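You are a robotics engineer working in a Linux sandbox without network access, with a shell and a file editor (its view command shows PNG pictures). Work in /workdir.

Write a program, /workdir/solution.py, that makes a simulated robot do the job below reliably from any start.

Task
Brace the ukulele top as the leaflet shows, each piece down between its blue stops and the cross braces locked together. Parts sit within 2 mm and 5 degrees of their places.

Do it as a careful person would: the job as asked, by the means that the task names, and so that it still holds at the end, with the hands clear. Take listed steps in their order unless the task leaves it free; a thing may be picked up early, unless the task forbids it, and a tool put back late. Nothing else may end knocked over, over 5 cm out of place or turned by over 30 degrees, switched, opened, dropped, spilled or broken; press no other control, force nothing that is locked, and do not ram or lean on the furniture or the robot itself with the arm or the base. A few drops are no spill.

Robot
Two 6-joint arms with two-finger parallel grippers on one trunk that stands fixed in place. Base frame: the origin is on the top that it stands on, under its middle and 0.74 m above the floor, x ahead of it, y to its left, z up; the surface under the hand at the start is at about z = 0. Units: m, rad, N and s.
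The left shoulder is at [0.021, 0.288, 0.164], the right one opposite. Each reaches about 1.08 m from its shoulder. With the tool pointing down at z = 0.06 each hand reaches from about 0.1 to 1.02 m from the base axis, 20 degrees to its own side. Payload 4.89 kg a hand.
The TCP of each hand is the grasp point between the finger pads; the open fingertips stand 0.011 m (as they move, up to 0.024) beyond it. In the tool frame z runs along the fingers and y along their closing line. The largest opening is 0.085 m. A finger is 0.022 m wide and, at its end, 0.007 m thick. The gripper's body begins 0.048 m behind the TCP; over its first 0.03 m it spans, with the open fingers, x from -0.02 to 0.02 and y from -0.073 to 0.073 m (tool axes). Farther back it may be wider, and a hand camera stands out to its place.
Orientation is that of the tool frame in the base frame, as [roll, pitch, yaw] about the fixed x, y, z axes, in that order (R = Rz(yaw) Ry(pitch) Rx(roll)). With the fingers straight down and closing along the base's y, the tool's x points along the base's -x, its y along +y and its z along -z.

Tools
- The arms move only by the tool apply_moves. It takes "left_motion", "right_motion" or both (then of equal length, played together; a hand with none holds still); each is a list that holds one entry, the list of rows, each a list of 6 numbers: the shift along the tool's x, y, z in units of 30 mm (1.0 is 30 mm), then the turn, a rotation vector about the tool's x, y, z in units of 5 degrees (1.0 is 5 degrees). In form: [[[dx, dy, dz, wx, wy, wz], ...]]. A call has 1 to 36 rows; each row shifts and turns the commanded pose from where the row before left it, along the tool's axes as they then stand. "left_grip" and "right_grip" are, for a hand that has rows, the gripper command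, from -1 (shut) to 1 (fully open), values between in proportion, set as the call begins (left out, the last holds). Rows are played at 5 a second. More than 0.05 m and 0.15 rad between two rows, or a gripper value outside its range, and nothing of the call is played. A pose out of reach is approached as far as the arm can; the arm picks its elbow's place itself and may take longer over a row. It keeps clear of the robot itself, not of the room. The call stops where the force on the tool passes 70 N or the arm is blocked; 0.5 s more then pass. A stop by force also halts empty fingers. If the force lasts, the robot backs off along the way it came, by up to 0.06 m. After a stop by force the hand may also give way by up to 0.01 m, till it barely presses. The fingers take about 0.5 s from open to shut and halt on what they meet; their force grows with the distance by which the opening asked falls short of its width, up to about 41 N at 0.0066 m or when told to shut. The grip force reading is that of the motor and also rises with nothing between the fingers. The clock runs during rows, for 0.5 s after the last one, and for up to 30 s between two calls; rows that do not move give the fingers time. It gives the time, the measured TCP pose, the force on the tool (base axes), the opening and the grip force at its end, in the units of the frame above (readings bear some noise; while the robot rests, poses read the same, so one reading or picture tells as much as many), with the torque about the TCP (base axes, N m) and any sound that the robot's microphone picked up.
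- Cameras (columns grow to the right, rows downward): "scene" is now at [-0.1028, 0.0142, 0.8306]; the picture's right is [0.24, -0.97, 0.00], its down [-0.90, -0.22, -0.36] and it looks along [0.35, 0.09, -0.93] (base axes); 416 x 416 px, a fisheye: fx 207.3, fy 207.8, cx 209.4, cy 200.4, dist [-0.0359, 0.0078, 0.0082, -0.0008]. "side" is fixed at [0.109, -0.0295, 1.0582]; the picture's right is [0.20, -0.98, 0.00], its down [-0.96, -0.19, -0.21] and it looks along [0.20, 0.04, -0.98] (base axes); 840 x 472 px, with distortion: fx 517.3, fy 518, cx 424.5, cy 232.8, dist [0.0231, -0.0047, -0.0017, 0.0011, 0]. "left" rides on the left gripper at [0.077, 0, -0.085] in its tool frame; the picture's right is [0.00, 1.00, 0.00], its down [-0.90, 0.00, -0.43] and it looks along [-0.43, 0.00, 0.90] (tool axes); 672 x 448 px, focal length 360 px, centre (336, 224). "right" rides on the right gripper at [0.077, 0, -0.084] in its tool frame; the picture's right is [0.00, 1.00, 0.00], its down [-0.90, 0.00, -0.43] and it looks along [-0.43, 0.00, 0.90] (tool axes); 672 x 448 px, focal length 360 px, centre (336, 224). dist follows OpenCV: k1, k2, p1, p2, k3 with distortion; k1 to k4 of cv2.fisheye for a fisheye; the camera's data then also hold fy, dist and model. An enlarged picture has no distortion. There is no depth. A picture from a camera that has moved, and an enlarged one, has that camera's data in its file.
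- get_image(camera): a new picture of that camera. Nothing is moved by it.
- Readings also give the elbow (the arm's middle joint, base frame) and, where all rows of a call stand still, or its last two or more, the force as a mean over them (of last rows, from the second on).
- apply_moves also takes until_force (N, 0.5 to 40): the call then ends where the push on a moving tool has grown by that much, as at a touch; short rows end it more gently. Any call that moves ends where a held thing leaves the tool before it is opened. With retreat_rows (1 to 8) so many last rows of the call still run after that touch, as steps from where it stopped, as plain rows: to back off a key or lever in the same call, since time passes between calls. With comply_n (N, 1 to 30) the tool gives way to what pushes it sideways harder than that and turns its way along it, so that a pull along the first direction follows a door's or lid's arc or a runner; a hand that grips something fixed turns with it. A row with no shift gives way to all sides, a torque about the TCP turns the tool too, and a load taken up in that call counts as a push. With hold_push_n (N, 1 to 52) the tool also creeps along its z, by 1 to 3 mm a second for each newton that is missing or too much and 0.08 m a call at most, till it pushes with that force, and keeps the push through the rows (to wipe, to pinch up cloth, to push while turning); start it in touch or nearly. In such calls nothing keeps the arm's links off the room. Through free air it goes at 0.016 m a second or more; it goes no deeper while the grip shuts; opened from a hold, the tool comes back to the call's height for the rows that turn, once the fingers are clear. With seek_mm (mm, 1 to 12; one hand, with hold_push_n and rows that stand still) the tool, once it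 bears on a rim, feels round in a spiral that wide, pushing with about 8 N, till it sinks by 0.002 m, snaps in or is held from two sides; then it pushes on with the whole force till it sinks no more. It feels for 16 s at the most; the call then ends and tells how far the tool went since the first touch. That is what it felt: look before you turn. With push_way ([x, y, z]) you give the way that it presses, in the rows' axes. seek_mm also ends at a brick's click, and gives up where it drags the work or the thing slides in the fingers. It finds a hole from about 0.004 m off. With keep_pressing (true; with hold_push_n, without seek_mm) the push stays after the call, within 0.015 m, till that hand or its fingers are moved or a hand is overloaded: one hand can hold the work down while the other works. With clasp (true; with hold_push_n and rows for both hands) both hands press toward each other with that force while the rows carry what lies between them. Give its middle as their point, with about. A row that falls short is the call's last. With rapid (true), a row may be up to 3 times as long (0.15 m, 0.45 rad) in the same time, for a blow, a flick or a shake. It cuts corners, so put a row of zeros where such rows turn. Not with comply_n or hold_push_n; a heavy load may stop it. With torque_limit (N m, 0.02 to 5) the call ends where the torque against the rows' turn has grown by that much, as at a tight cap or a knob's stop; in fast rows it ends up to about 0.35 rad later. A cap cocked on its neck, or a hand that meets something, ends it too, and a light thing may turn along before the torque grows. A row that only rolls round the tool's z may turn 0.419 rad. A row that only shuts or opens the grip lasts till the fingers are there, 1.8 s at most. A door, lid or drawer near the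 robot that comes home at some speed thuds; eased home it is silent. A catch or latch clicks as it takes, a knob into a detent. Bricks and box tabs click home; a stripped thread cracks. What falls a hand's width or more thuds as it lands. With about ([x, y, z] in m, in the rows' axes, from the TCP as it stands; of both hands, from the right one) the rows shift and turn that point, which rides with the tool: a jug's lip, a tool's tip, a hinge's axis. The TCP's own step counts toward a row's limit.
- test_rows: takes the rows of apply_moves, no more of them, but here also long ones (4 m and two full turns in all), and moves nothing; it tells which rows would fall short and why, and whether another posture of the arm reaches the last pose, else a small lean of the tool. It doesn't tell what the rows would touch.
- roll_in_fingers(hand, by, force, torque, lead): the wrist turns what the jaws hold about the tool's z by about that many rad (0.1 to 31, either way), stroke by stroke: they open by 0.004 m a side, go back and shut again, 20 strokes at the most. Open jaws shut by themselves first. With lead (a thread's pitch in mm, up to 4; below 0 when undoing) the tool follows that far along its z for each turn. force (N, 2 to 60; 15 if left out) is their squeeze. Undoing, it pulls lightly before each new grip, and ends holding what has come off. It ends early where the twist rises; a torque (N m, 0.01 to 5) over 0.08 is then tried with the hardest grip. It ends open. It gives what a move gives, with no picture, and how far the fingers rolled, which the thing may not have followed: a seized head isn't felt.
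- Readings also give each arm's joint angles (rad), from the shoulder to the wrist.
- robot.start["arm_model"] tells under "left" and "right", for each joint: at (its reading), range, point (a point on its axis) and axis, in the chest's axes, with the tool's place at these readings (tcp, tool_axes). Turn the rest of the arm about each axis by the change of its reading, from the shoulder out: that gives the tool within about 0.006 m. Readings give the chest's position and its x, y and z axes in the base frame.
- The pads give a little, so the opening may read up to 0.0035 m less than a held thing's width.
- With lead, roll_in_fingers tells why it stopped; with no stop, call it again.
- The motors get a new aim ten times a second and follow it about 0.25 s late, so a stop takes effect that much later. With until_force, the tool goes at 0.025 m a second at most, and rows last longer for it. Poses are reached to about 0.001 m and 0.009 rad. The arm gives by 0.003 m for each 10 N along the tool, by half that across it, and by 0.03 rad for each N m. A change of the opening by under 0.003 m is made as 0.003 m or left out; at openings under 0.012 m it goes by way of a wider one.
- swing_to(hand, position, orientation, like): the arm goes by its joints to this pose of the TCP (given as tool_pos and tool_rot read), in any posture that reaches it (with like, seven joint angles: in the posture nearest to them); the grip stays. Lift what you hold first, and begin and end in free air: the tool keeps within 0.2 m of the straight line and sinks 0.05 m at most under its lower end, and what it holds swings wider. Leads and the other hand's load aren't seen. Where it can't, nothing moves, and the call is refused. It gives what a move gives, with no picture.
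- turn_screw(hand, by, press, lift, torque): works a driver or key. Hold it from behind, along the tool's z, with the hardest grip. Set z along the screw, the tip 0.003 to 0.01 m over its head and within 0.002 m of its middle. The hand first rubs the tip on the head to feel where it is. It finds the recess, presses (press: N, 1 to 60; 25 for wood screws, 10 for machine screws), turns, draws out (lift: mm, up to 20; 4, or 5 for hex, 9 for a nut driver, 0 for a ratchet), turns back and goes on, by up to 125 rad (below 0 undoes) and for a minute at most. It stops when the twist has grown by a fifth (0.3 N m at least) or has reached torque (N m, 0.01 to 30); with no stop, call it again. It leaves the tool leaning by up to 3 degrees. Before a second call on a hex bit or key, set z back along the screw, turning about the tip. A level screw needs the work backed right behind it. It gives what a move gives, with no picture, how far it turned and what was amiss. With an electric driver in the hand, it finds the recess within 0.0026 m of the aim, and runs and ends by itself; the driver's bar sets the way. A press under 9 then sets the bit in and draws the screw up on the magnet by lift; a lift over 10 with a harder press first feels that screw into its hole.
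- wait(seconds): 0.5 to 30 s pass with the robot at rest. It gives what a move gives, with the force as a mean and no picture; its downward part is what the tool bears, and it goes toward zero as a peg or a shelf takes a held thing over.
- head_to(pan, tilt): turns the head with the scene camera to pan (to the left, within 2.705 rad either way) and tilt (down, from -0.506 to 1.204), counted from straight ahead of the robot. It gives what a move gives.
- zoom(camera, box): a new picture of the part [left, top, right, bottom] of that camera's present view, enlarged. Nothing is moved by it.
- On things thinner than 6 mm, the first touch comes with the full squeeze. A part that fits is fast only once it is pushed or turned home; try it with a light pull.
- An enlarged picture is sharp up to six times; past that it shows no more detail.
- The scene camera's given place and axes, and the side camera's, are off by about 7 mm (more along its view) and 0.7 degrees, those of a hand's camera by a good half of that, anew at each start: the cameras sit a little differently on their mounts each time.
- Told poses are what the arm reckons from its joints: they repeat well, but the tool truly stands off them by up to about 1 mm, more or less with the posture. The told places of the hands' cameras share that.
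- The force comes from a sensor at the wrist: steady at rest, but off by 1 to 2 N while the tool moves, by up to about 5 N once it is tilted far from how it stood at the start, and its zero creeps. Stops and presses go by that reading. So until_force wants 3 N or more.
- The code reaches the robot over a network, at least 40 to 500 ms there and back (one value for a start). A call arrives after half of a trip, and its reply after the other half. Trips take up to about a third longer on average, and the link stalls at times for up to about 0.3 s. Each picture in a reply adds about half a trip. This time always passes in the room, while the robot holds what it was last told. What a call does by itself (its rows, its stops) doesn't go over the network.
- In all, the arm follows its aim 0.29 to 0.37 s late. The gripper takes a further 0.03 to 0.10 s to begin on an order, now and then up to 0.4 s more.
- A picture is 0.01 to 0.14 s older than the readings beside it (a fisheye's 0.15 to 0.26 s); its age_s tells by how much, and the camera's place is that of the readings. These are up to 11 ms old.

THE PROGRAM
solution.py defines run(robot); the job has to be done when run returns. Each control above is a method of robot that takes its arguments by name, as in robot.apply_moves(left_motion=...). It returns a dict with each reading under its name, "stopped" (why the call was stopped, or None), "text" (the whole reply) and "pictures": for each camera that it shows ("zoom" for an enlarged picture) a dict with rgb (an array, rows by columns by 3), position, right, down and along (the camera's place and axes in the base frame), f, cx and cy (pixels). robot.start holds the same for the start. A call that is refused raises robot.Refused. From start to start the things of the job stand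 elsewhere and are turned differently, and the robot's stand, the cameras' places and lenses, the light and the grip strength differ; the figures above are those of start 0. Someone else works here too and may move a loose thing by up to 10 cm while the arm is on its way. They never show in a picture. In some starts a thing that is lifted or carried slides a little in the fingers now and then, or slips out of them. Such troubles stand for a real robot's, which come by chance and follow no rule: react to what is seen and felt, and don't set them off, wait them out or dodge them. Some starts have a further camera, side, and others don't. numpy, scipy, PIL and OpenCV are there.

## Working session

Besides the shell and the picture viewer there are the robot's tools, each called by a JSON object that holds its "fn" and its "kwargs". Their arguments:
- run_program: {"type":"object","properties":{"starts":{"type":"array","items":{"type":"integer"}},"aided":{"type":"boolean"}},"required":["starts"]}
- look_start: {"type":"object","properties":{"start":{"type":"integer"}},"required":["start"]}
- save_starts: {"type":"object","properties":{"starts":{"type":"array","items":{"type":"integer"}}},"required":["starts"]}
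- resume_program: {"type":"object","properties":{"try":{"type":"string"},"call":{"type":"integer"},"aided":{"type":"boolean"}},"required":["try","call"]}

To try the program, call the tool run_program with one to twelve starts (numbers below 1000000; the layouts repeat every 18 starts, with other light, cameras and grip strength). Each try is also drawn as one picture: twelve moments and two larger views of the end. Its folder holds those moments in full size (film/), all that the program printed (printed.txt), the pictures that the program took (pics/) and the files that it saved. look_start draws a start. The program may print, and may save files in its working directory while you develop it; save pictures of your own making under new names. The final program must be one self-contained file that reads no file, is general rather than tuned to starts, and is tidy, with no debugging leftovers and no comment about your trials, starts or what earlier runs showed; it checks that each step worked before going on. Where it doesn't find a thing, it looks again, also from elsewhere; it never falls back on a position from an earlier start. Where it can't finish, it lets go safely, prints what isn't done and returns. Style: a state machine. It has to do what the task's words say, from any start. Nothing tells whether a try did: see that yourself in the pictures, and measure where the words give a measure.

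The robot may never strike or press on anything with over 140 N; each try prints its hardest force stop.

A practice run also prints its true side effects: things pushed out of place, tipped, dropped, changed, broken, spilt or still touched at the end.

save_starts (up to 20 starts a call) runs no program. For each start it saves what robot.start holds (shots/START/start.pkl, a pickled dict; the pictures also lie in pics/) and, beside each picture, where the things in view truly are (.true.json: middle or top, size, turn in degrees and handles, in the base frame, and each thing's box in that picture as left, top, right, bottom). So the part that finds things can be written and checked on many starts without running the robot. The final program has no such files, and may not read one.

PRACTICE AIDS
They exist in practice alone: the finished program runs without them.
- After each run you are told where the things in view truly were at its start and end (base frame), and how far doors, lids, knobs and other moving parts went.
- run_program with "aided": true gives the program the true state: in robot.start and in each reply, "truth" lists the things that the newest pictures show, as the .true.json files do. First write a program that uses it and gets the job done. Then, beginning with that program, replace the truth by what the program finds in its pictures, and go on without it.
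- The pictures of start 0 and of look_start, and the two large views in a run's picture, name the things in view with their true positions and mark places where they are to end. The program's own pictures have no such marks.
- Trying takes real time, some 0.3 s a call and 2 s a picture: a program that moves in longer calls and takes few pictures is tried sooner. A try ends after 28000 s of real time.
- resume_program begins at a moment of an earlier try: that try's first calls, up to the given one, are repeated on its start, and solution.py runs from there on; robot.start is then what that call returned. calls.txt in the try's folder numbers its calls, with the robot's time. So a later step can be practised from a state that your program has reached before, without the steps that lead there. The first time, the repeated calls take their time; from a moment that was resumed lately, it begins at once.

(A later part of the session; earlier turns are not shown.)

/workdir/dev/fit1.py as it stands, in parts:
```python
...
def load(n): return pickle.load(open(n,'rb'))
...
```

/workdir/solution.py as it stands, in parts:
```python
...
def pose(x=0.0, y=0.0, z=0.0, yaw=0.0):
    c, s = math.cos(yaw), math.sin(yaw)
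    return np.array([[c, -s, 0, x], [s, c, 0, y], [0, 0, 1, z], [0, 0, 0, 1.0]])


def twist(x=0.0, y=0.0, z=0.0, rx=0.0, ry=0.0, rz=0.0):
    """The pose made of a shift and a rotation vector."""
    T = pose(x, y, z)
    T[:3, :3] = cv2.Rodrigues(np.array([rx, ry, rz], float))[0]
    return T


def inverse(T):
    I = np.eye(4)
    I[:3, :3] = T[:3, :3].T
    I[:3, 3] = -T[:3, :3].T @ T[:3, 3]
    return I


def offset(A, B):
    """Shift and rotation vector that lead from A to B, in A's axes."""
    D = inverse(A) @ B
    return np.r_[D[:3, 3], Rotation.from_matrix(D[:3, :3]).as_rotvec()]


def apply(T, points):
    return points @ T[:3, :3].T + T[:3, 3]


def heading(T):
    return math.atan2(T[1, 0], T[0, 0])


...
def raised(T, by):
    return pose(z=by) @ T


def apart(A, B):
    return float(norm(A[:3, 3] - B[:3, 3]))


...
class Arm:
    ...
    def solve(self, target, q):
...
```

```bash
cd /workdir && cat dev/fit1.py && cat dev/tile.py dev/pk2png.py && cat solution.py | tail -80 && cat shots/0/*scene.true.json | head -c 5000
```

```text
import pickle, numpy as np, cv2, glob
from scipy.spatial.transform import Rotation as Rot
from scipy.optimize import least_squares
from scipy.ndimage import map_coordinates
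def load(n): return pickle.load(open(n,'rb'))
def Rz(a): return Rot.from_euler('z',a).as_matrix()
names=['neck','straight','plate','end','cross','c','t','leg','h0','ch','ang']
def bar(x0,x1,y0,y1,h0,ch):
    r=lambda i,z:[[x0+i,y0+i,z],[x1-i,y0+i,z],[x1-i,y1-i,z],[x0+i,y1-i,z]]
    return np.array(r(0,0)+r(0,h0)+r(ch,h0+ch))
def model(g):
    un,us,up,ue,ux,c,t,leg,h0,ch,ang=g[:11]
    ex=g[11:].reshape(6,2)
    a=np.pi/4+ang/100
    P=[(un,0,np.pi/2,44,28),(us,0,np.pi/2,140,8),(up,0,np.pi/2,64,24),(ue,0,np.pi/2,52,14),(ux*np.cos(a),ux*np.sin(a),a,194,8),(ux*np.cos(a),-ux*np.sin(a),-a,194,8)]
    S=[]
    for (u,v,yaw,L,W),e in zip(P,ex):
        l=L/2+c+e[0]; w=W/2+c+e[1]
        for s in (0,np.pi):
            for b in (bar(l,l+t,-w-t,w+t,h0,ch),bar(l-leg,l,w,w+t,h0,ch),bar(l-leg,l,-w-t,-w,h0,ch)):
                S.append(b@Rz(yaw+s).T+[u,v,0])
    return np.array(S)/1000
def cam(pic,m):
    C=np.stack([pic['right'],pic['down'],pic['along']],1); C=Rot.from_matrix(C).as_matrix()
    return pic['position']+C@m[:3]/1000, C@Rot.from_rotvec(np.radians(m[3:6])).as_matrix(), pic['f']*(1+m[6]/100)
def proj(pic,m,P):
    p,C,f=cam(pic,m); d=(P-p)@C
    return np.stack([pic['cx']+f*d[...,0]/d[...,2], pic['cy']+f*d[...,1]/d[...,2]],-1)
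def world(S,b): return S@Rz(np.radians(b[3])).T+b[:3]/1000
def samples(pic,uv,rng):
    feat=pic['feat']; H,W=feat.shape
    hulls=[cv2.convexHull(u.astype(np.float32),returnPoints=False)[:,0] for u in uv]
    out=[]
    for k,(u,h) in enumerate(zip(uv,hulls)):
        if u[:,0].max()<0 or u[:,0].min()>W or u[:,1].max()<0 or u[:,1].min()>H: continue
        cen=u.mean(0)
        for i,j in zip(h,np.roll(h,-1)):
            e=u[j]-u[i]; L=np.linalg.norm(e)
            if L<5: continue
            n=np.array([e[1],-e[0]])/L
            if n@(u[i]-cen)<0: n=-n
            for s in np.linspace(2/L,1-2/L,max(2,min(8,int(L/3)))):
                q=u[i]+s*e
                if not(rng+2<q[0]<W-rng-3 and rng+2<q[1]<H-rng-3): continue
                if any(cv2.pointPolygonTest(uv[o][hulls[o]].astype(np.float32),tuple(map(float,q+n*1.5)),True)>-1.2 for o in range(k//3*3,k//3*3+3) if o!=k): continue
                ts=np.arange(-rng,rng+.01,0.25); pts=q+ts[:,None]*n
                pr=map_coordinates(feat,[pts[:,1],pts[:,0]],order=1)
                lum=map_coordinates(pic['lum'],[pts[:,1],pts[:,0]],order=1)
                gr=pr[:-4]-pr[4:]; a=gr.argmax()
                if gr[a]<12 or a<3 or a>len(gr)-4 or lum[min(a+10,len(lum)-1)]<70: continue
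                w=np.clip(gr-0.5*gr[a],0,None); w[:max(0,a-6)]=0; w[a+7:]=0
                t=(w@ts[2:-2])/w.sum()
                out.append((k,i,j,s,*(q+t*n),*n))
    return np.array(out)
if __name__=='__main__':
    fs=sorted(glob.glob('runs/003_start0/cal_left*.pkl'))+sorted(glob.glob('runs/003_start0/stop*.pkl'))+['runs/002_start0/l_board.pkl','runs/002_start0/l_boardz.pkl','runs/005_start0/own0.pkl']+[f'runs/003_start0/cal_right_{i}.pkl' for i in (7,8,9,10,12)]+['runs/003_start0/brz3.pkl']
    pics=[load(f)['pic'] for f in fs]; hand=[int('right' in f or 'brz' in f) for f in fs]
    for p in pics:
        r=p['rgb'].astype(np.float32); p['feat']=cv2.GaussianBlur(r[...,2]-r[...,0],(0,0),0.6); p['lum']=r.mean(-1)
    N=len(pics)
    x=np.r_[[-143,-101.5,74,142,24,0.5,5,8,3.2,1.8,0],np.zeros(12),[316,12,18,-90],np.zeros(14),np.zeros(N*3)]
    def un(x): return x[:23],x[23:27],x[27:41].reshape(2,7),x[41:].reshape(N,3)
    # blob-based start
    obs=[]
    for p in pics:
        m=(p['feat']>40).astype(np.uint8); n,l,st,ce=cv2.connectedComponentsWithStats(m); obs.append(ce[1:][st[1:,4]>30])
    for it in range(4):
        g,b,m,e=un(x); cen=world(model(g).reshape(12,3,12,3).mean((1,2)),b); pairs=[]
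        for i,p in enumerate(pics):
            if p['f']>400 or not len(obs[i]): continue
            uv=proj(p,m[hand[i]],cen); D=np.linalg.norm(uv[:,None]-obs[i][None],axis=2)
            pairs+=[(i,k,obs[i][D[k].argmin()]) for k in range(12) if D[k].min()<14]
        def r0(y):
            cen=world(model(g).reshape(12,3,12,3).mean((1,2)),y[:4]); m=y[4:].reshape(2,7)
            return np.r_[np.concatenate([proj(pics[i],m[hand[i]],cen[k])-o for i,k,o in pairs]),(m/[4,4,4,.4,.4,.4,.01]).ravel()]
        x[23:41]=least_squares(r0,x[23:41],loss='soft_l1').x
    print(np.round(x[23:41],2))
    for it,rng in enumerate([4,3,3,2.5,2.5]):
        g,b,m,e=un(x); S=world(model(g),b)
        sm=[samples(p,proj(p,m[hand[i]],S+e[i]/1000),rng*(1 if p['f']<400 else (p['f']/360*(1 if it<2 else 0.5)))) for i,p in enumerate(pics)]
        def res(x,split=False):
            g,b,m,e=un(x); S=world(model(g),b); R=[]
            for i,(p,s) in enumerate(zip(pics,sm)):
                if not len(s): R.append(np.zeros(0)); continue
                k,a,c=s[:,:3].T.astype(int); P=S[k,a]+(S[k,c]-S[k,a])*s[:,3:4]
                R.append(((proj(p,m[hand[i]],P+e[i]/1000)-s[:,4:6])*s[:,6:8]).sum(1)/(0.3 if p['f']<400 else 0.5))
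            if split: return R
            return np.r_[np.concatenate(R),(m/[4,4,4,.4,.4,.4,.3]).ravel(),e.ravel()/0.06,g[11:]/0.03,(g[9]-1.8)/0.01]
        x=least_squares(res,x,loss='cauchy',f_scale=1.5).x
    g,b,m,e=un(x)
    print(dict(zip(names,np.round(g,2)))); print(np.round(g[11:],2)); print(np.round(b,2)); print(np.round(m,2))
    for f,r,ee in zip(fs,res(x,True),e): print(f[-16:],len(r),np.round([np.median(r),np.median(abs(r))],2) if len(r) else '',np.round(ee,2))
import sys, cv2, numpy as np
out=sys.argv[1]; cols=int(sys.argv[2]); fs=sys.argv[3:]
ims=[cv2.imread(f) for f in fs]
h=max(i.shape[0] for i in ims); w=max(i.shape[1] for i in ims)
ims=[cv2.copyMakeBorder(i,0,h-i.shape[0],0,w-i.shape[1],cv2.BORDER_CONSTANT) for i in ims]
while len(ims)%cols: ims.append(np.zeros_like(ims[0]))
g=np.vstack([np.hstack(ims[j:j+cols]) for j in range(0,len(ims),cols)])
s=min(1,1700/g.shape[1],1700/g.shape[0])
if s<1: g=cv2.resize(g,None,fx=s,fy=s,interpolation=cv2.INTER_AREA)
cv2.imwrite(out,g)
import sys, pickle, cv2, numpy as np
out=sys.argv[1]; cols=int(sys.argv[2]); sc=float(sys.argv[3]); fs=sys.argv[4:]
ims=[cv2.resize(pickle.load(open(f,'rb'))['pic']['rgb'][...,::-1],None,fx=sc,fy=sc,interpolation=cv2.INTER_AREA) for f in fs]
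while len(ims)%cols: ims.append(np.zeros_like(ims[0]))
cv2.imwrite(out,np.vstack([np.hstack(ims[j:j+cols]) for j in range(0,len(ims),cols)]))
            step = twist(0, 0, 0, *(a * angle))
            step[:3, 3] = p - step[:3, :3] @ p
            T = T @ step
        return T @ self.home, np.array(pivots), np.array(axes)

    def solve(self, target, q):
        for _ in range(40):
            T, pivots, axes = self.forward(q)
            e = offset(T, target)
            if norm(e) < 3e-4:
                return q
            J = np.hstack([np.cross(axes, T[:3, 3] - pivots) @ T[:3, :3], axes @ T[:3, :3]]).T
            step = np.linalg.solve(J.T @ J + 1e-5 * np.eye(6), J.T @ e)
            q = q + step * min(1, 0.5 / abs(step).max())
        return None

    def line(self, start, q, goal, pace=0.04):
        end = self.solve(goal, q)
        end[5] = wrap(end[5])
        turn = self.axes[0, 2] * (end[0] - q[0]) + self.forward(q)[2][5, 2] * (end[5] - q[5])
        turn += wrap(heading(goal) - heading(start) - turn)
        lean = offset(pose(yaw=turn) @ start, goal)[3:]
        n = max(apart(start, goal) / pace, (abs(turn) + norm(lean)) / 0.13)
        n = math.ceil(n) + 2
        steps = np.minimum(np.minimum(np.arange(n), np.arange(n)[::-1]) * 0.4 + 0.3, 1)
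        path = []
        for t in np.cumsum(steps) / steps.sum():
            T = pose(yaw=turn * t) @ start @ twist(0, 0, 0, *(lean * t))
            T[:3, 3] = start[:3, 3] + t * (goal[:3, 3] - start[:3, 3])
            path.append(T)
        return path

    def play(self, path, opening=None, **options):
        for i in range(0, len(path), 36):
            rows = []
            for T in path[i:i + 36]:
                rows.append((offset(self.aim, T) / ([0.03] * 3 + [5 * DEG] * 3)).tolist())
                self.aim = T
            call = {self.name + "_motion": [rows], **options}
            if opening is not None:
                call[self.name + "_grip"] = float(opening / 0.0425 - 1)
            self.rig.reply = self.rig.robot.apply_moves(**call)
        e = offset(self.aim, self.tool)
        print(self.name, np.round(self.aim[:3,3],4), np.round(e*1000,1), self.rig.reply['stopped'], self.rig.reply[self.name+'_wrist_force'], self.rig.reply[self.name+'_grip_width'])
        if self.rig.reply['stopped'] or norm(e[:3])>0.0015: self.aim = self.tool

    def go(self, goal, **kw):
        self.play(self.line(self.aim, self.joints, goal) + [goal] * 2, **kw)

    def snap(self, name, box=None):
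        import pickle
        r = self.rig.robot.get_image(camera=self.name) if box is None else self.rig.robot.zoom(camera=self.name, box=box)
        pic = list(r['pictures'].values())[0]
        pickle.dump({'pic': pic, 'truth': r.get('truth'), 'hand': self.name, 'read': {k: v for k, v in self.rig.reply.items() if k != 'pictures'}}, open(name + '.pkl', 'wb'))
        return r


class Rig:
    def __init__(self, robot):
        self.robot, self.reply = robot, robot.start

def run(robot):
    rig = Rig(robot)
    L, R = Arm(rig,'left'), Arm(rig,'right')
    tr = {t['name']: t for t in robot.start['truth'] if t['name']!='leaflet'}
    for a,y in ((L,0.35),(R,-0.3)):
        T = a.tool.copy(); T[2,3]=0.36; a.go(T)
        a.go(hanging(0.36,y,0.36,math.pi))
    for a,s,y in ((L,1,0.32),(R,-1,-0.22)):
        a.go(hanging(0.36,y-0.03*s,0.36,-s*math.pi/2)); a.snap(a.name+'_zone0')
        a.go(hanging(0.36,0.05-0.03*s,0.36,-s*math.pi/2)); a.snap(a.name+'_board0')
        a.go(hanging(0.32,0.05,0.3,math.pi)); a.snap(a.name+'_board1')
        if s>0:
            a.go(hanging(0.32,0.1,0.34,math.pi)@twist(ry=-0.5)); a.snap(a.name+'_leaf')
        a.go(hanging(0.35,0.05+0.03*s,0.3,s*math.pi/2)); a.snap(a.name+'_board2')
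        a.go(hanging(0.36,y+0.03*s,0.36,s*math.pi/2)); a.snap(a.name+'_zone1')
        c = tr['bridge plate' if s>0 else 'lower cross brace']['centre']
        a.go(hanging(c[0]+0.01,c[1]-(0 if s>0 else 0.02),0.3,math.pi))
        a.go(hanging(c[0]+0.01,c[1]-(0 if s>0 else 0.02),0.14,math.pi)); a.snap(a.name+'_near')
        a.go(hanging(0.36,0.38*s,0.36,math.pi))cat: 'shots/0/*scene.true.json': No such file or directory
```

```bash
cd /workdir && ls shots/0 shots/0/* && python3 -c "
import json,glob
f=sorted(glob.glob('shots/0/**/*.true.json',recursive=True))
print(f)
d=json.load(open(f[-1]))
print(json.dumps(d)[:4000])
"; python3 dev/pk2png.py view/a.png 2 1.0 runs/007_start3/left_zone0.pkl runs/007_start3/right_zone0.pkl runs/007_start3/left_board1.pkl runs/007_start3/right_near.pkl runs/007_start3/left_leaf.pkl runs/007_start3/left_near.pkl
```

```text
shots/0/start.pkl

shots/0:
pics
start.pkl

shots/0/pics:
000_left.json
000_left.png
000_left.true.json
000_right.json
000_right.png
000_right.true.json
000_scene.json
000_scene.png
000_scene.true.json
000_side.json
000_side.png
000_side.true.json
['shots/0/pics/000_left.true.json', 'shots/0/pics/000_right.true.json', 'shots/0/pics/000_scene.true.json', 'shots/0/pics/000_side.true.json']
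{"time_s": 0.0, "things": [{"name": "lower cross brace", "centre": [0.279, -0.179, 0.008], "size": [0.194, 0.008, 0.016], "yaw": -3.0, "tilt": 0, "foot_top_z": [0.0, 0.016], "box": [501, 228, 527, 320]}, {"name": "upper cross brace", "centre": [0.25, -0.283, 0.008], "size": [0.194, 0.008, 0.016], "yaw": -17.0, "tilt": 0, "foot_top_z": [0.0, 0.016], "box": [539, 256, 585, 341]}, {"name": "straight brace", "centre": [0.514, -0.248, 0.008], "size": [0.14, 0.008, 0.015], "yaw": -68.0, "tilt": 0, "foot_top_z": [0.0, 0.015], "box": [533, 165, 598, 181]}, {"name": "bridge plate", "centre": [0.327, 0.303, 0.012], "size": [0.064, 0.024, 0.005], "yaw": -84.0, "tilt": 0, "foot_top_z": [0.009, 0.014], "box": [276, 195, 308, 209]}, {"name": "ukulele neck block", "centre": [0.226, 0.274, 0.026], "size": [0.044, 0.028, 0.052], "yaw": 115.0, "tilt": 0, "foot_top_z": [0.0, 0.052], "box": [276, 239, 306, 261]}, {"name": "ukulele end block", "centre": [0.417, 0.282, 0.029], "size": [0.052, 0.014, 0.058], "yaw": -70.0, "tilt": 0, "foot_top_z": [0.0, 0.058], "box": [295, 151, 326, 170]}, {"name": "leaflet", "centre": [0.582, 0.081, 0.133], "size": [0.42, 0.193, 0.265], "yaw": -88.0, "tilt": 0, "foot_top_z": [0.0, 0.265], "box": [311, 13, 549, 171]}, {"name": "bridge plate rest", "centre": [0.327, 0.303, 0.005], "size": [0.048, 0.04, 0.009], "yaw": -84.0, "tilt": 0, "foot_top_z": [0.0, 0.009], "box": [280, 192, 306, 214]}, {"name": "wing nut", "centre": [0.368, -0.39, 0.009], "size": [0.034, 0.014, 0.018], "yaw": -54.0, "tilt": 0, "foot_top_z": [0.0, 0.018], "box": [616, 247, 632, 256]}, {"name": "wing nut", "centre": [0.318, -0.39, 0.009], "size": [0.034, 0.014, 0.018], "yaw": -66.0, "tilt": 0, "foot_top_z": [0.0, 0.018], "box": [613, 273, 630, 280]}]}
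```

View /workdir/view/a.png

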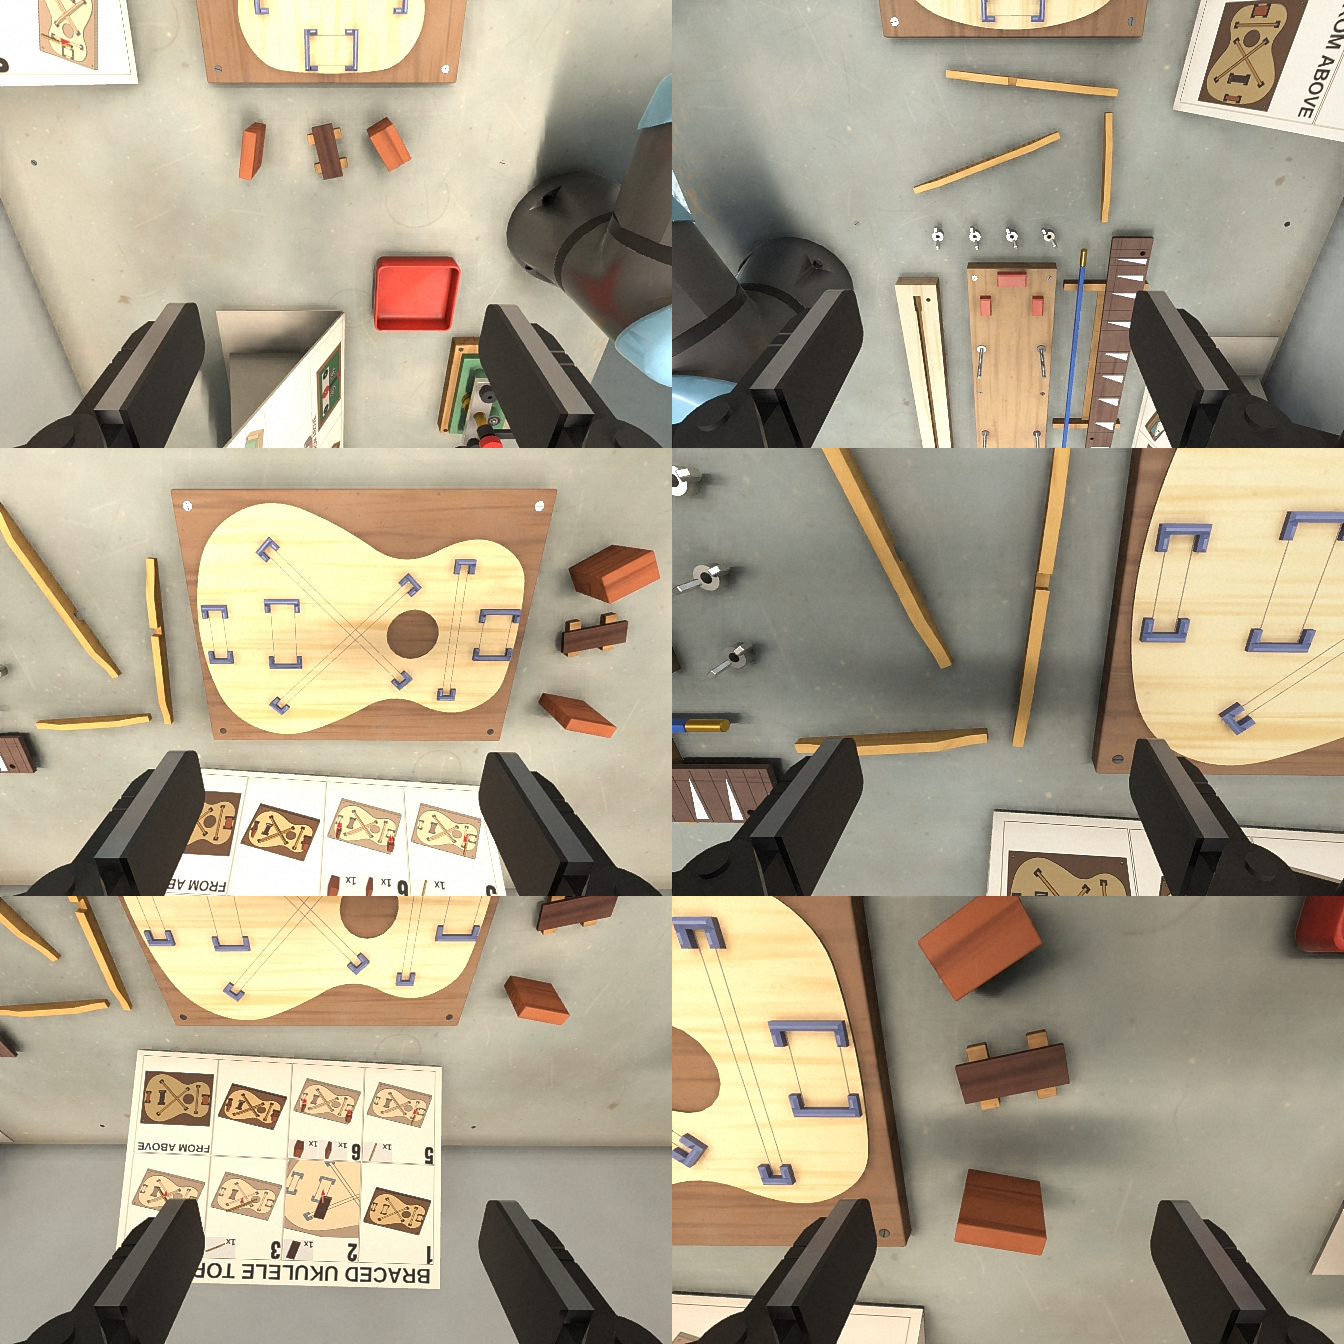

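```bash
cd /workdir && cat > dev/colstat.py <<'E'
import pickle, numpy as np, cv2, glob, json
def load(n): return pickle.load(open(n,'rb'))
def proj(p,P):
    C=np.stack([p['right'],p['down'],p['along']],1); d=(P-p['position'])@C
    return np.stack([p['cx']+p['f']*d[...,0]/d[...,2], p['cy']+p['f']*d[...,1]/d[...,2]],-1)
import matplotlib; matplotlib.use('Agg')
E
python3 -c "import matplotlib; print(matplotlib.__version__)"; python3 -c "import cv2,scipy,numpy; print(cv2.__version__,scipy.__version__,numpy.__version__)"
cat > dev/colstat.py <<'E'
import pickle, numpy as np, cv2, glob, json
def load(n): return pickle.load(open(n,'rb'))
rows=[]
for s in range(12):
    ims=[]
    for n in ('left_near','right_near'):
        d=load(f'runs/007_start{s}/{n}.pkl'); rgb=d['pic']['rgb'][:290].astype(np.float32)
        L=np.log(cv2.GaussianBlur(rgb,(0,0),0.8)+6)
        ch=np.dstack([L[...,0]-L[...,1],L[...,1]-L[...,2]])
        z=load(f'runs/007_start{s}/{n[:-4]}zone0.pkl')['pic']['rgb'][60:290].astype(np.float32)
        Z=np.log(z+6); zc=np.dstack([Z[...,0]-Z[...,1],Z[...,1]-Z[...,2]]).reshape(-1,2)
        t=np.median(zc,0)
        print(s,n,np.round(t,3),np.round(np.median(z.reshape(-1,3),0)))
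        c=ch-t
        # 2d histogram
        H=np.histogram2d(c[...,1].ravel(),c[...,0].ravel(),bins=(140,140),range=((-.6,.8),(-.4,1.0)))[0]
        col=[np.histogram2d(c[...,1].ravel(),c[...,0].ravel(),bins=(140,140),range=((-.6,.8),(-.4,1.0)),weights=rgb[...,k].ravel())[0]/np.maximum(H,1) for k in (2,1,0)]
        im=np.dstack(col)*np.clip(np.log1p(H)/3,0,1)[...,None]*(H>3)[...,None]
        im=cv2.resize(im[::-1].astype(np.uint8),None,fx=2,fy=2,interpolation=cv2.INTER_NEAREST)
        for g in range(0,280,40): im[g,::4]=120; im[::4,g]=120
        im[160,::2]=200; im[::2,80]=200
        cv2.putText(im,f'{s}{n[0]}',(240,270),0,.5,(255,255,255))
        rows.append(im)
cv2.imwrite('view/a.png',np.vstack([np.hstack(rows[i:i+6]) for i in range(0,24,6)]))
E
python3 dev/colstat.py
```

```text
4.12.0 1.16.1 2.3.5
0 left_near [-0.062  0.   ] [144. 153. 152.]
0 right_near [-0.1   -0.026] [147. 163. 166.]
1 left_near [-0.017  0.059] [156. 159. 150.]
1 right_near [0.    0.069] [155. 153. 141.]
2 left_near [-0.037  0.105] [159. 163. 146.]
2 right_near [-0.077  0.065] [135. 146. 135.]
3 left_near [0.042 0.122] [208. 197. 173.]
3 right_near [0.    0.076] [170. 169. 154.]
4 left_near [-0.011  0.084] [175. 176. 160.]
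4 right_near [-0.073  0.054] [156. 167. 157.]
5 left_near [-0.048  0.063] [139. 145. 135.]
5 right_near [-0.045  0.088] [184. 192. 174.]
6 left_near [-0.041  0.084] [139. 144. 131.]
6 right_near [-0.016  0.079] [170. 172. 158.]
7 left_near [-0.056  0.024] [157. 165. 160.]
7 right_near [-0.036  0.025] [166. 172. 166.]
8 left_near [-0.022  0.09 ] [154. 156. 142.]
8 right_near [-0.018  0.094] [192. 196. 176.]
9 left_near [0.02  0.088] [128. 126. 113.]
9 right_near [-0.022  0.047] [148. 150. 141.]
10 left_near [0.021 0.116] [111. 108.  94.]
10 right_near [0.    0.083] [162. 161. 147.]
11 left_near [-0.05   0.024] [144. 151. 147.]
11 right_near [-0.031  0.078] [173. 177. 162.]Traceback (most recent call last):
  File "<string>", line 1, in <module>
    import matplotlib; print(matplotlib.__version__)
    ^^^^^^^^^^^^^^^^^
ModuleNotFoundError: No module named 'matplotlib'
```

View /workdir/view/a.png

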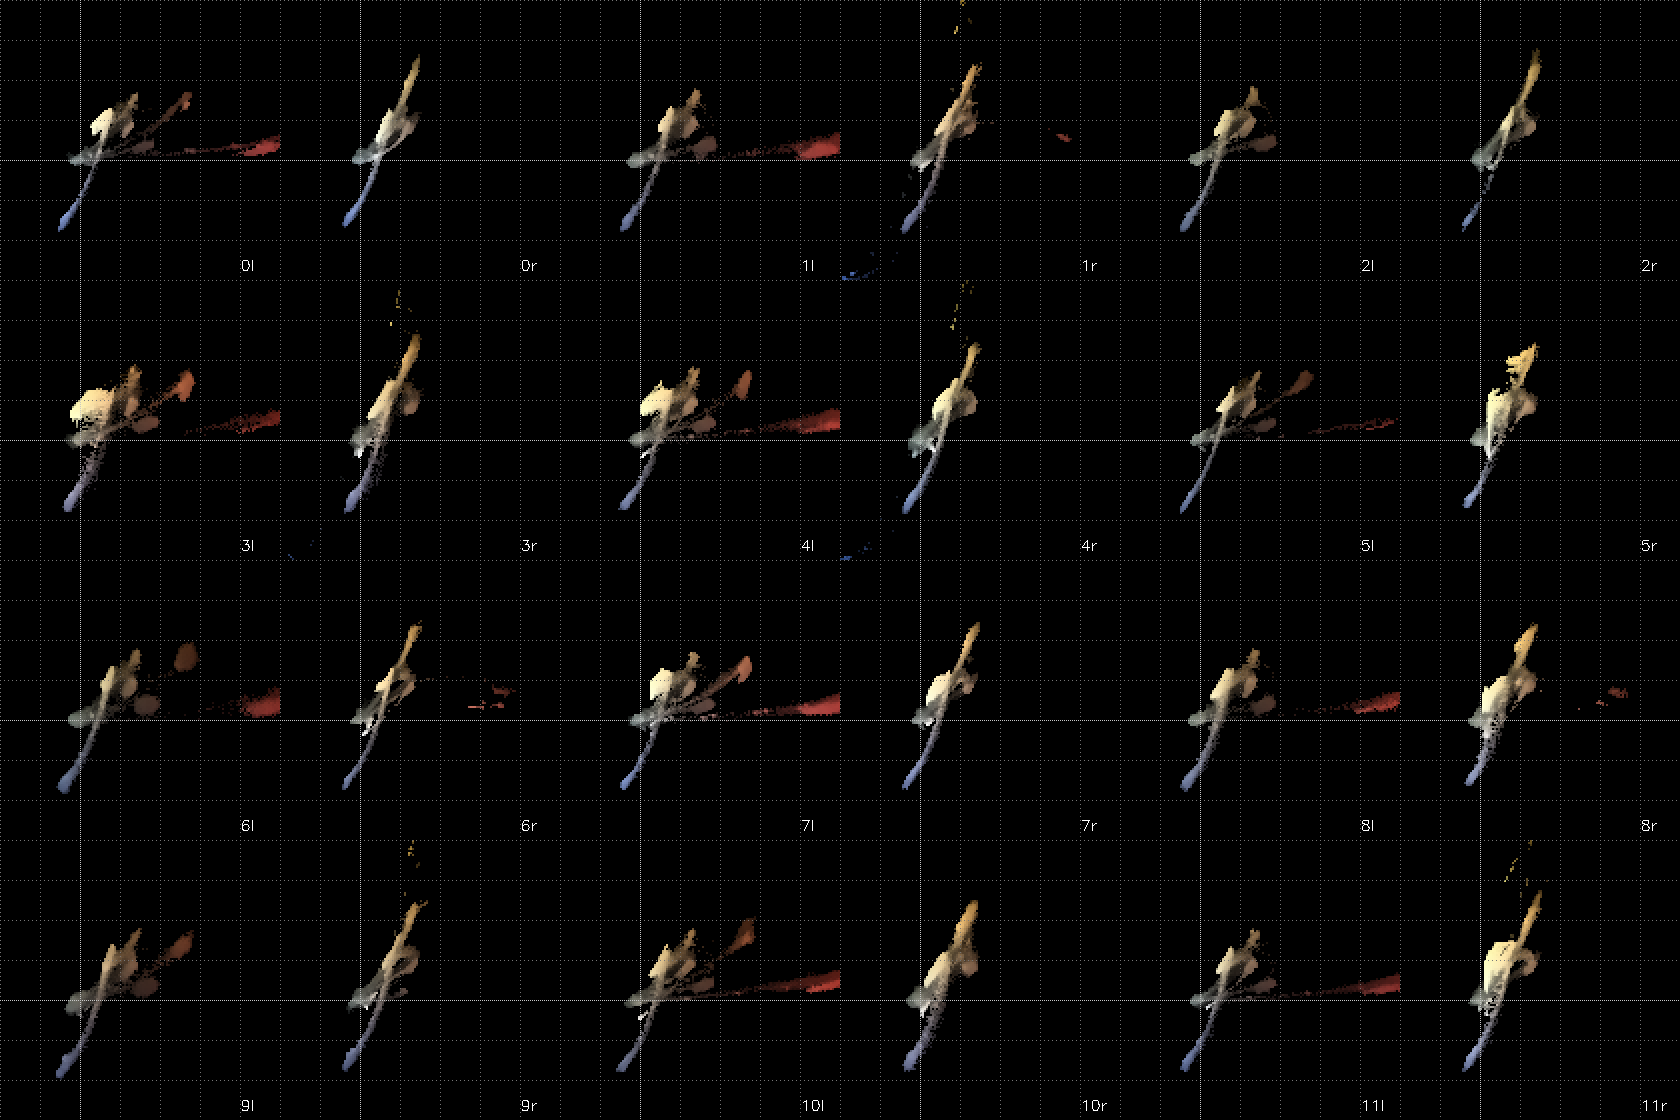

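```bash
cd /workdir && cat > src/00_head.py <<'E'
import itertools
import math

import cv2
import numpy as np
from numpy.linalg import norm
from scipy.spatial import ConvexHull
from scipy.spatial.transform import Rotation

MM = 0.001
DEG = math.pi / 180


E
cat > src/15_solid.py <<'E'
# ---------------------------------------------------------------- solids

class Solid:
    """A convex body."""

    def __init__(self, corners, planes=None):
        self.corners = corners
        if planes is None:
            planes = np.unique(ConvexHull(corners).equations.round(7), axis=0)
        self.planes = planes

    def heights(self, points):
        return points @ self.planes[:, :3].T + self.planes[:, 3]

    def gap(self, points):
        """How far each point lies outside (never more than the true distance)."""
        return self.heights(points).max(-1)

    def hides(self, eye, points, margin):
        """Which of the points the body, grown by the margin, hides from the eye."""
        a, b = self.heights(eye) - margin, self.heights(points) - margin
        t = a / np.where(a == b, 1e-12, a - b)
        enter = np.where(a >= b, t, 0).max(-1)
        leave = np.where(a < b, t, 1).min(-1)
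        return np.maximum(enter, 0) < np.minimum(leave, 1)


def loft(*layers):
    """The solid through level rectangles (z, x0, x1, y0, y1), in millimetres."""
    return Solid(MM * np.array([(x, y, z) for z, x0, x1, y0, y1 in layers
                                for x in (x0, x1) for y in (y0, y1)]))


def box(x0, x1, y0, y1, z0, z1):
    return loft((z0, x0, x1, y0, y1), (z1, x0, x1, y0, y1))


def placed(T, solids):
    back = inverse(T)
    return [Solid(apply(T, s.corners), s.planes @ back) for s in solids]


E
cat > src/20_work.py <<'E'
# ---------------------------------------------------------------- the kit

TOP_HEIGHT = 0.0208     # the ukulele top's upper face above the table
STOP_HEIGHT = 0.006
NOTCH_AT, NOTCH_WIDTH = -23, 9.3
SCALLOP, BRACE_END = 32, 7.5


class Part:
    """One piece of the kit. Its frame has x along it and the origin in the middle of its foot."""

    def __init__(self, name, wood, size, place, foot=0.0, notch=None):
        self.name, self.wood, self.notch, self.foot = name, wood, notch, foot
        self.size = np.array(size) * MM
        self.place = pose(place[0] * MM, place[1] * MM, 0, place[2] * DEG)
        self.solids = self.shape(*size)
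        self.stops = placed(self.place, self.stop(*size[:2]))
        self.stops += placed(self.place @ pose(yaw=math.pi), self.stop(*size[:2]))

    def shape(self, length, width, height):
        l, w = length / 2, width / 2
        if self.wood != "spruce":
            return [box(-l, l, -w, w, 0, height)]
        a, b = (NOTCH_AT - NOTCH_WIDTH / 2, NOTCH_AT + NOTCH_WIDTH / 2) if self.notch else (0, 0)
        flat = l - SCALLOP
        solids = [loft((0, -l, a, -w, w), (BRACE_END, -l, a, -w, w), (height, -flat, a, -w, w)),
                  loft((0, b, l, -w, w), (BRACE_END, b, l, -w, w), (height, b, flat, -w, w))]
        if self.notch:
            z = 0 if self.notch == "up" else height / 2
            solids.append(box(a, b, -w, w, z, z + height / 2))
        return solids

    @staticmethod
    def stop(length, width):
        l, w = length / 2 + 0.5, width / 2 + 0.5
        bars = [(l, l + 5, -w - 5, w + 5), (l - 8.5, l, w, w + 5), (l - 8.5, l, -w - 5, -w)]
        return [loft((0, x0, x1, y0, y1), (4.1, x0, x1, y0, y1), (5.9, x0 + 1.8, x1 - 1.8, y0 + 1.8, y1 - 1.8))
                for x0, x1, y0, y1 in bars]


def kit():
    """The pieces in the leaflet's order. Places count from the crossing, x towards the tail."""
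    half = -NOTCH_AT * math.sqrt(0.5)
    return [Part("bridge plate", "rosewood", (64, 24, 5), (74, 0, 90), foot=0.009),
            Part("lower cross brace", "spruce", (194, 8, 16), (half, half, 45), notch="up"),
            Part("upper cross brace", "spruce", (194, 8, 16), (half, -half, -45), notch="down"),
            Part("straight brace", "spruce", (140, 8, 15), (-102, 0, 90)),
            Part("end block", "mahogany", (52, 14, 58), (142, 0, 90)),
            Part("neck block", "mahogany", (44, 28, 52), (-144, 0, 90))]


E
cat > src/25_gripper.py <<'E'
# ---------------------------------------------------------------- the gripper

WIDE_OPEN = 0.085


def tip(opening):
    """How far the fingertips stand beyond the TCP at this opening."""
    return math.sqrt(0.05715 ** 2 - (opening / 2 - 0.0049) ** 2) - 0.03204


def fingers(opening):
    """Both fingers with their links, in the tool frame."""
    end, y = tip(opening) / MM, opening / MM / 2
    one = [box(-11, 11, y, y + 7, end - 6, end),
           box(-11, 11, y, y + 13.5, end - 38, end - 6),
           loft((end - 36, -15, 15, y + 2, y + 20), (end - 43, -20, 20, y + 2, y + 33), (-70, -20, 20, 5, 73))]
    return one + placed(pose(yaw=math.pi), one)


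E
cat > src/30_vision.py <<'E'
# ---------------------------------------------------------------- seeing

# log(red / green) and log(green / blue) of each material, less those of the table
TINTS = {"table": (0.0, 0.0), "stop": (-0.05, -0.24), "spruce": (0.26, 0.43), "mahogany": (0.53, 0.28),
         "rosewood": (0.335, 0.08), "board": (0.23, 0.18), "top": (0.15, 0.22), "red": (0.72, 0.05),
         "edge": (0.13, 0.04)}


class Lens:
    """What is learnt about one hand camera: the error of its mount and the table's tint in it."""

    def __init__(self):
        self.mount, self.tint = np.eye(4), None


class View:
    """One picture of a hand camera."""

    def __init__(self, picture, lens, hiders):
        self.lens, self.hiders = lens, hiders
        self.rgb = cv2.GaussianBlur(picture["rgb"].astype(np.float32), (0, 0), 0.7)
        self.f, self.centre = picture["f"], np.array([picture["cx"], picture["cy"]])
        self.size = np.array(self.rgb.shape[1::-1])
        self.told = pose(*picture["position"])
        axes = np.stack([picture["right"], picture["down"], picture["along"]], 1)
        self.told[:3, :3] = Rotation.from_matrix(axes).as_matrix()
        log = np.log(self.rgb + 6)
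        tint = log[..., :2] - log[..., 1:]
        if lens.tint is None:
            lens.tint = table_tint(tint)
        odds = np.stack([-((tint - lens.tint - np.float32(t)) ** 2).sum(-1) for t in TINTS.values()])
        odds = np.exp((odds - odds.max(0)) / (2 * 0.06 ** 2))
        self.maps = dict(zip(TINTS, odds / odds.sum(0)))

    @property
    def eye(self):
        return self.told @ self.lens.mount

    def project(self, points):
        d = apply(inverse(self.eye), points)
        return self.centre + self.f * d[..., :2] / np.maximum(d[..., 2:], 0.01)

    def shows(self, points, hiders=(), border=2):
        """Which of the points are in the picture and not hidden."""
        uv, eye = self.project(points), self.eye[:3, 3]
        seen = ((uv > border) & (uv < self.size - 1 - border)).all(-1)
        for solid in self.hiders:
            seen &= ~solid.hides(eye, points, 0.0025)
        for solid in hiders:
            seen &= ~solid.hides(eye, points, 0.001)
        return seen

    def sample(self, image, uv):
        uv = uv.astype(np.float32)
        flat = uv.reshape(len(uv), -1, 2)
        out = cv2.remap(image, flat, None, cv2.INTER_LINEAR, borderMode=cv2.BORDER_REPLICATE)
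        return out.reshape(uv.shape[:-1] + image.shape[2:])

    def plan(self, image, frame, shape, fill=0.0):
        """The image as it lies on the frame's x-y plane, a pixel to the millimetre."""
        K = np.array([[self.f, 0, self.centre[0]], [0, self.f, self.centre[1]], [0, 0, 1]])
        H = K @ (inverse(self.eye) @ frame)[:3, [0, 1, 3]] * [MM, MM, 1]
        return cv2.warpPerspective(image, H, shape, flags=cv2.INTER_LINEAR | cv2.WARP_INVERSE_MAP, borderValue=fill)

    def covered(self, solids):
        """The pixels that these solids cover."""
        mask = np.zeros(self.rgb.shape[:2], np.uint8)
        for solid in solids:
            uv = np.clip(self.project(solid.corners), -4000, 4000)
            cv2.fillConvexPoly(mask, cv2.convexHull(np.int32(np.round(uv * 16))), 1, shift=4)
        return mask

    def outline(self, solids, hiders=(), border=2):
        """Points along the visible silhouette of the solids, with its outward normals."""
        points, normals = [np.zeros((0, 3))], [np.zeros((0, 2))]
        spacing = 2.5 * math.sqrt(self.f / 360)
        for solid in solids:
            uv = self.project(solid.corners)
            if (uv.max(0) < 0).any() or (uv.min(0) > self.size).any():
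                continue
            ring = cv2.convexHull(uv.astype(np.float32), returnPoints=False)[:, 0]
            for i, j in zip(ring, np.roll(ring, -1)):
                along = uv[j] - uv[i]
                length = norm(along)
                if length < 4:
                    continue
                t = np.linspace(2 / length, 1 - 2 / length, min(40, int(length / spacing) + 1))[:, None]
                points.append(solid.corners[i] + t * (solid.corners[j] - solid.corners[i]))
                normals.append(np.tile([along[1], -along[0]], (len(t), 1)) / length)
        points, normals = np.vstack(points), np.vstack(normals)
        keep = self.shows(points, hiders, border)
        points, normals = points[keep], normals[keep]
        beyond = np.clip(np.round(self.project(points) + 2 * normals), 0, self.size - 1).astype(int)
        keep = self.covered(solids)[beyond[:, 1], beyond[:, 0]] == 0
        return points[keep], normals[keep]

    def edges(self, material, points, normals, reach):
        """How many pixels along each normal the material really ends, and how plainly."""
        steps = np.arange(-reach - 2.5, reach + 2.6, 0.5)
        uv = self.project(points)[:, None] + steps[:, None] * normals[:, None]
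        rgb, share = self.sample(self.rgb, uv), self.sample(self.maps[material], uv)
        slope = norm(rgb[:, 6:-4] - rgb[:, 4:-6], axis=2)
        drop = np.clip(share[:, :-10] - share[:, 10:], 0, None)
        at = steps[5:-5]
        rows = np.arange(len(points))
        best = (np.sqrt(slope) * drop * (1 - 0.3 * (at / reach) ** 2)).argmax(1)
        near = slope * (abs(at - at[best, None]) <= 1.5)
        near = np.clip(near - 0.6 * near.max(1, keepdims=True), 1e-9, None)
        return near @ at / near.sum(1), drop[rows, best]


def table_tint(tint):
    """The commonest of the greyish tints in a picture that is mostly table."""
    tint = tint[::3, ::3].reshape(-1, 2)
    middle = np.median(tint, 0)
    for radius in (0.15, 0.1, 0.07):
        middle = np.median(tint[norm(tint - middle, axis=1) < radius], 0)
    return middle


def fit(views, material, solids, guess, doubt, reach, hiders=(), calibrate=False):
    """Moves a model until its silhouette lies on the material's edges in the views.

    `doubt` tells how far the guess may be off along and about its own axes, in millimetres
    and degrees, and `reach` how many metres away an edge is first looked for. With
    `calibrate` the camera's mount is fitted too. Gives the pose and the share of the
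    silhouette that was found.
    """
    lens, T = views[0].lens, guess
    units = np.array([MM] * 3 + [DEG] * 3)
    stiffness = np.r_[1 / (np.array(doubt) * units + 1e-8), 1 / (np.array([4, 4, 4, 0.4, 0.4, 0.4]) * units)] ** 2
    n = 12 if calibrate else 6
    support = 0.0
    for shrink in (1, 0.6, 0.3, 0.15, 0.15):
        rows, misses, weights, spans = [], [], [], []
        for view in views:
            eye = view.eye
            scale = view.f / apart(eye, T)
            span = max(2.5, reach * shrink * scale)
            points, normals = view.outline(placed(T, solids), hiders, border=3)
            if not len(points):
                continue
            miss, plain = view.edges(material, points, normals, span)
            d = apply(inverse(eye), points)
            pull = np.c_[normals, -(normals * d[:, :2]).sum(1) / d[:, 2]] * view.f / d[:, 2:]
            own = pull @ eye[:3, :3].T @ T[:3, :3]
            rows.append(np.hstack([own, np.cross(apply(inverse(T), points), own), -pull, -np.cross(d, pull)]))
            misses.append(miss)
            weights.append(np.clip(3 * plain - 0.6, 0, 1))
            spans.append(np.full(len(miss), max(0.6, 0.25 * MM * scale, 0.3 * span - 0.2)))
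        if not rows:
            return guess, 0.0
        J, miss, weight, span = np.vstack(rows)[:, :n], *map(np.concatenate, (misses, weights, spans))
        strayed = np.r_[offset(guess, T), offset(np.eye(4), lens.mount)][:n]
        step = np.zeros(n)
        for softness in (4, 2, 1, 1, 1):
            w = weight / (1 + ((miss - J @ step) / (span * softness)) ** 2) / (2 * span) ** 2
            step = np.linalg.solve(J.T * w @ J + np.diag(stiffness[:n]), J.T @ (w * miss) - stiffness[:n] * strayed)
        T = T @ twist(*step[:6])
        if calibrate:
            lens.mount = lens.mount @ twist(*step[6:])
        support = float(np.mean((weight > 0.3) & (abs(miss - J @ step) < 2.5 * span)))
    return T, support


BENCH = pose(0.0, -0.6)
BENCH_SHAPE = (850, 1300)


def find_board(view, parts):
    """The board's frame from the pattern of its blue stops, or None."""
    frame = raised(BENCH, TOP_HEIGHT + STOP_HEIGHT / 2)
    blue = np.uint8(view.plan(view.maps["stop"], frame, BENCH_SHAPE) > 0.3)
    _, _, stats, centres = cv2.connectedComponentsWithStats(cv2.dilate(blue, np.ones((3, 3))))
    area = stats[:, cv2.CC_STAT_AREA]
    seen = (centres[(area > 60) & (area < 1200)] * MM + frame[:2, 3]) @ [1, 1j]
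    model = np.array([apply(p.place, np.array([s * p.size[0] / 2, 0, 0]))[:2] @ [1, 1j] for p in parts for s in (1, -1)])
    best, found = 7, None
    for (a, b), (p, q) in itertools.product(itertools.combinations(seen, 2), itertools.permutations(model, 2)):
        if abs(a - b) < 0.12 or abs(abs(a - b) - abs(p - q)) > 0.006:
            continue
        turn = np.exp(1j * np.angle((a - b) / (p - q)))
        origin = (a + b - turn * (p + q)) / 2
        misses = abs((origin + turn * model)[:, None] - seen).min(1)
        score = np.clip(1 - (misses / 0.008) ** 2, 0, None).sum()
        if score > best:
            best, found = score, pose(origin.real, origin.imag, TOP_HEIGHT, np.angle(turn))
    return found


E
cat > dev/mk.py <<'E'
import glob,sys
src=''.join(open(f).read() for f in sorted(glob.glob('/workdir/src/*.py')))
open('/workdir/dev/lib.py','w').write(src)
if len(sys.argv)>1:
    open('/workdir/solution.py','w').write(src+''.join('\n\n'+open(f).read() for f in sys.argv[1:] if f!='final'))
E
cat > dev/util.py <<'E'
import pickle, sys, os, time
sys.path.insert(0,'/workdir/dev')
from lib import *
np.set_printoptions(suppress=True,linewidth=170,precision=2)
def load(n): return pickle.load(open(n,'rb'))
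def toolof(d):
    T=pose(*d['read'][d['hand']+'_tool_pos']); T[:3,:3]=Rotation.from_euler('xyz',d['read'][d['hand']+'_tool_rot']).as_matrix(); return T
def mkview(n,lens):
    d=load(n); v=View(d['pic'],lens,placed(toolof(d),fingers(d['read'][d['hand']+'_grip_width']))); v.d=d; v.tool=toolof(d); return v
def mmdeg(e): return np.r_[e[:3]*1000,np.degrees(e[3:])]
def xyz(T): return np.r_[T[:3,3]*1000,np.degrees(heading(T))]
def draw(view,sets,scale=2):
    im=cv2.resize(np.uint8(view.rgb[...,::-1]),None,fx=scale,fy=scale,interpolation=cv2.INTER_CUBIC)
    for solids,col in sets:
        P,n=view.outline(solids)
        for u in view.project(P): cv2.circle(im,tuple(np.int32(np.round(((u+.5)*scale-.5)*16))),8,col,-1,cv2.LINE_AA,4)
    return im
E
cat > dev/t2.py <<'E'
from util import *
parts=kit(); stops=[s for p in parts for s in p.stops]
for s in range(12):
    for h in ('left','right'):
        lens=Lens(); t=time.time()
        z=mkview(f'runs/007_start{s}/{h}_zone0.pkl',lens)
        V=[mkview(f'runs/007_start{s}/{h}_board{i}.pkl',lens) for i in range(3)]
        B=[find_board(v,parts) for v in V]
        B0=[b for b in B if b is not None][0]
        for v in V: v.sup=0
        T,sup=fit(V,'stop',stops,B0,(10,10,0.3,0.05,0.05,3),0.008,calibrate=True)
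        T,sup=fit(V,'stop',stops,T,(10,10,0.3,0.05,0.05,3),0.003,calibrate=True)
        each=[mmdeg(offset(T,fit([v],'stop',stops,T,(3,3,0,0,0,1),0.003)[0]))[[0,1,5]] for v in V]
        print(s,h[0],[int(b is not None) for b in B],xyz(T),round(sup,2),mmdeg(offset(np.eye(4),lens.mount)),np.abs(each).max(0),round(time.time()-t,1))
E
python3 dev/mk.py && python3 dev/t2.py
```

```text
0 l [1, 1, 1] [318.31  15.82  20.74 -90.04] 0.99 [ 2.96  2.1  -4.24  0.07  0.22  0.01] [0.07 0.06 0.01] 1.0
0 r [1, 1, 1] [318.02  17.02  20.79 -90.19] 0.99 [-1.68 -0.11 -1.58 -0.46 -0.14  0.01] [0.04 0.08 0.02] 1.0
1 l [1, 1, 1] [367.43 115.87  20.82 -90.04] 0.99 [ 1.9  -1.42  1.58 -0.21  0.26  0.07] [0.13 0.15 0.03] 0.9
1 r [1, 1, 1] [367.54 116.34  20.69 -90.22] 1.0 [ -3.25   2.86 -10.02  -0.07  -0.01   0.02] [0.03 0.03 0.04] 0.9
2 l [1, 1, 1] [318.27 115.65  20.88 -90.43] 0.98 [-2.22 -0.37  6.86  0.03 -0.3  -0.22] [0.11 0.08 0.03] 0.9
2 r [1, 1, 1] [316.49 116.48  20.74 -89.86] 0.99 [-1.98  2.73 -4.97  0.12 -0.18  0.29] [0.32 0.17 0.04] 0.8
3 l [1, 1, 1] [367.89  65.93  20.91 -90.02] 0.99 [-0.89 -2.39  9.44  0.19 -0.41 -0.19] [0.02 0.01 0.02] 0.7
3 r [1, 1, 1] [367.77  64.96  20.85 -89.94] 1.0 [ 3.38  0.71  5.45 -0.12  0.02 -0.08] [0.03 0.05 0.01] 0.7
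4 l [1, 1, 1] [368.28  65.74  20.85 -90.29] 1.0 [-0.57 -3.91  3.62 -0.41 -0.18  0.15] [0.1  0.07 0.03] 0.7
4 r [1, 1, 1] [368.1   65.14  20.72 -89.8 ] 1.0 [ 1.43  2.44 -7.08 -0.23 -0.16 -0.1 ] [0.01 0.01 0.01] 0.7
5 l [1, 1, 1] [367.85  66.59  20.74 -89.77] 0.99 [-2.2   3.45 -4.33 -0.07  0.14 -0.04] [0.07 0.1  0.01] 0.7
5 r [1, 1, 1] [367.85  65.85  20.81 -90.05] 1.0 [-4.32 -3.99 -0.69 -0.29  0.08  0.18] [0.04 0.03 0.02] 0.7
6 l [1, 1, 1] [368.34  66.84  20.8  -90.01] 1.0 [-1.85 -2.94 -2.19 -0.01 -0.11 -0.05] [0.02 0.04 0.01] 0.9
6 r [1, 1, 1] [368.7   65.88  20.82 -89.7 ] 1.0 [ 0.9  -2.43  0.5   0.08 -0.05 -0.1 ] [0.07 0.07 0.03] 0.9
7 l [1, 1, 1] [368.11  16.47  20.8  -90.09] 1.0 [-0.93  1.75  0.48 -0.52 -0.08 -0.07] [0.05 0.04 0.02] 0.9
7 r [1, 1, 1] [368.35  15.83  20.67 -89.59] 1.0 [ -0.07   1.67 -11.91  -0.18   0.01  -0.16] [0.17 0.06 0.01] 0.8
8 l [1, 1, 1] [367.18  15.84  20.72 -90.39] 1.0 [ 0.7   1.   -6.58  0.47  0.49  0.03] [0.11 0.12 0.02] 0.9
8 r [1, 1, 1] [367.91  15.95  20.78 -89.97] 0.99 [-3.2  -1.02 -2.43 -0.28  0.11  0.16] [0.05 0.02 0.04] 0.8
9 l [1, 1, 1] [367.71  66.79  20.81 -89.65] 0.99 [ 0.83  1.33  1.69 -0.5   0.28  0.11] [0.06 0.07 0.02] 0.8
9 r [1, 1, 1] [367.05  65.82  20.8  -90.31] 0.99 [ 0.22 -2.36 -0.04 -0.28 -0.21 -0.03] [0.1  0.1  0.02] 0.7
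10 l [1, 1, 1] [317.14 116.75  20.81 -90.26] 0.99 [-1.5  -4.13 -0.96  0.14 -0.22 -0.09] [0.02 0.04 0.02] 0.8
10 r [1, 1, 1] [318.89 115.56  20.8  -90.09] 1.0 [-1.15  1.57  1.42 -0.34  0.03  0.09] [0.06 0.1  0.02] 0.8
11 l [1, 1, 1] [368.12  65.86  20.84 -90.04] 0.99 [-1.17 -4.21  1.26 -0.17  0.06  0.21] [0.13 0.08 0.02] 0.7
11 r [1, 1, 1] [368.05  65.44  20.76 -89.89] 1.0 [-0.42  0.01 -3.52 -0.31  0.07 -0.07] [0.13 0.11 0.02] 0.7
```

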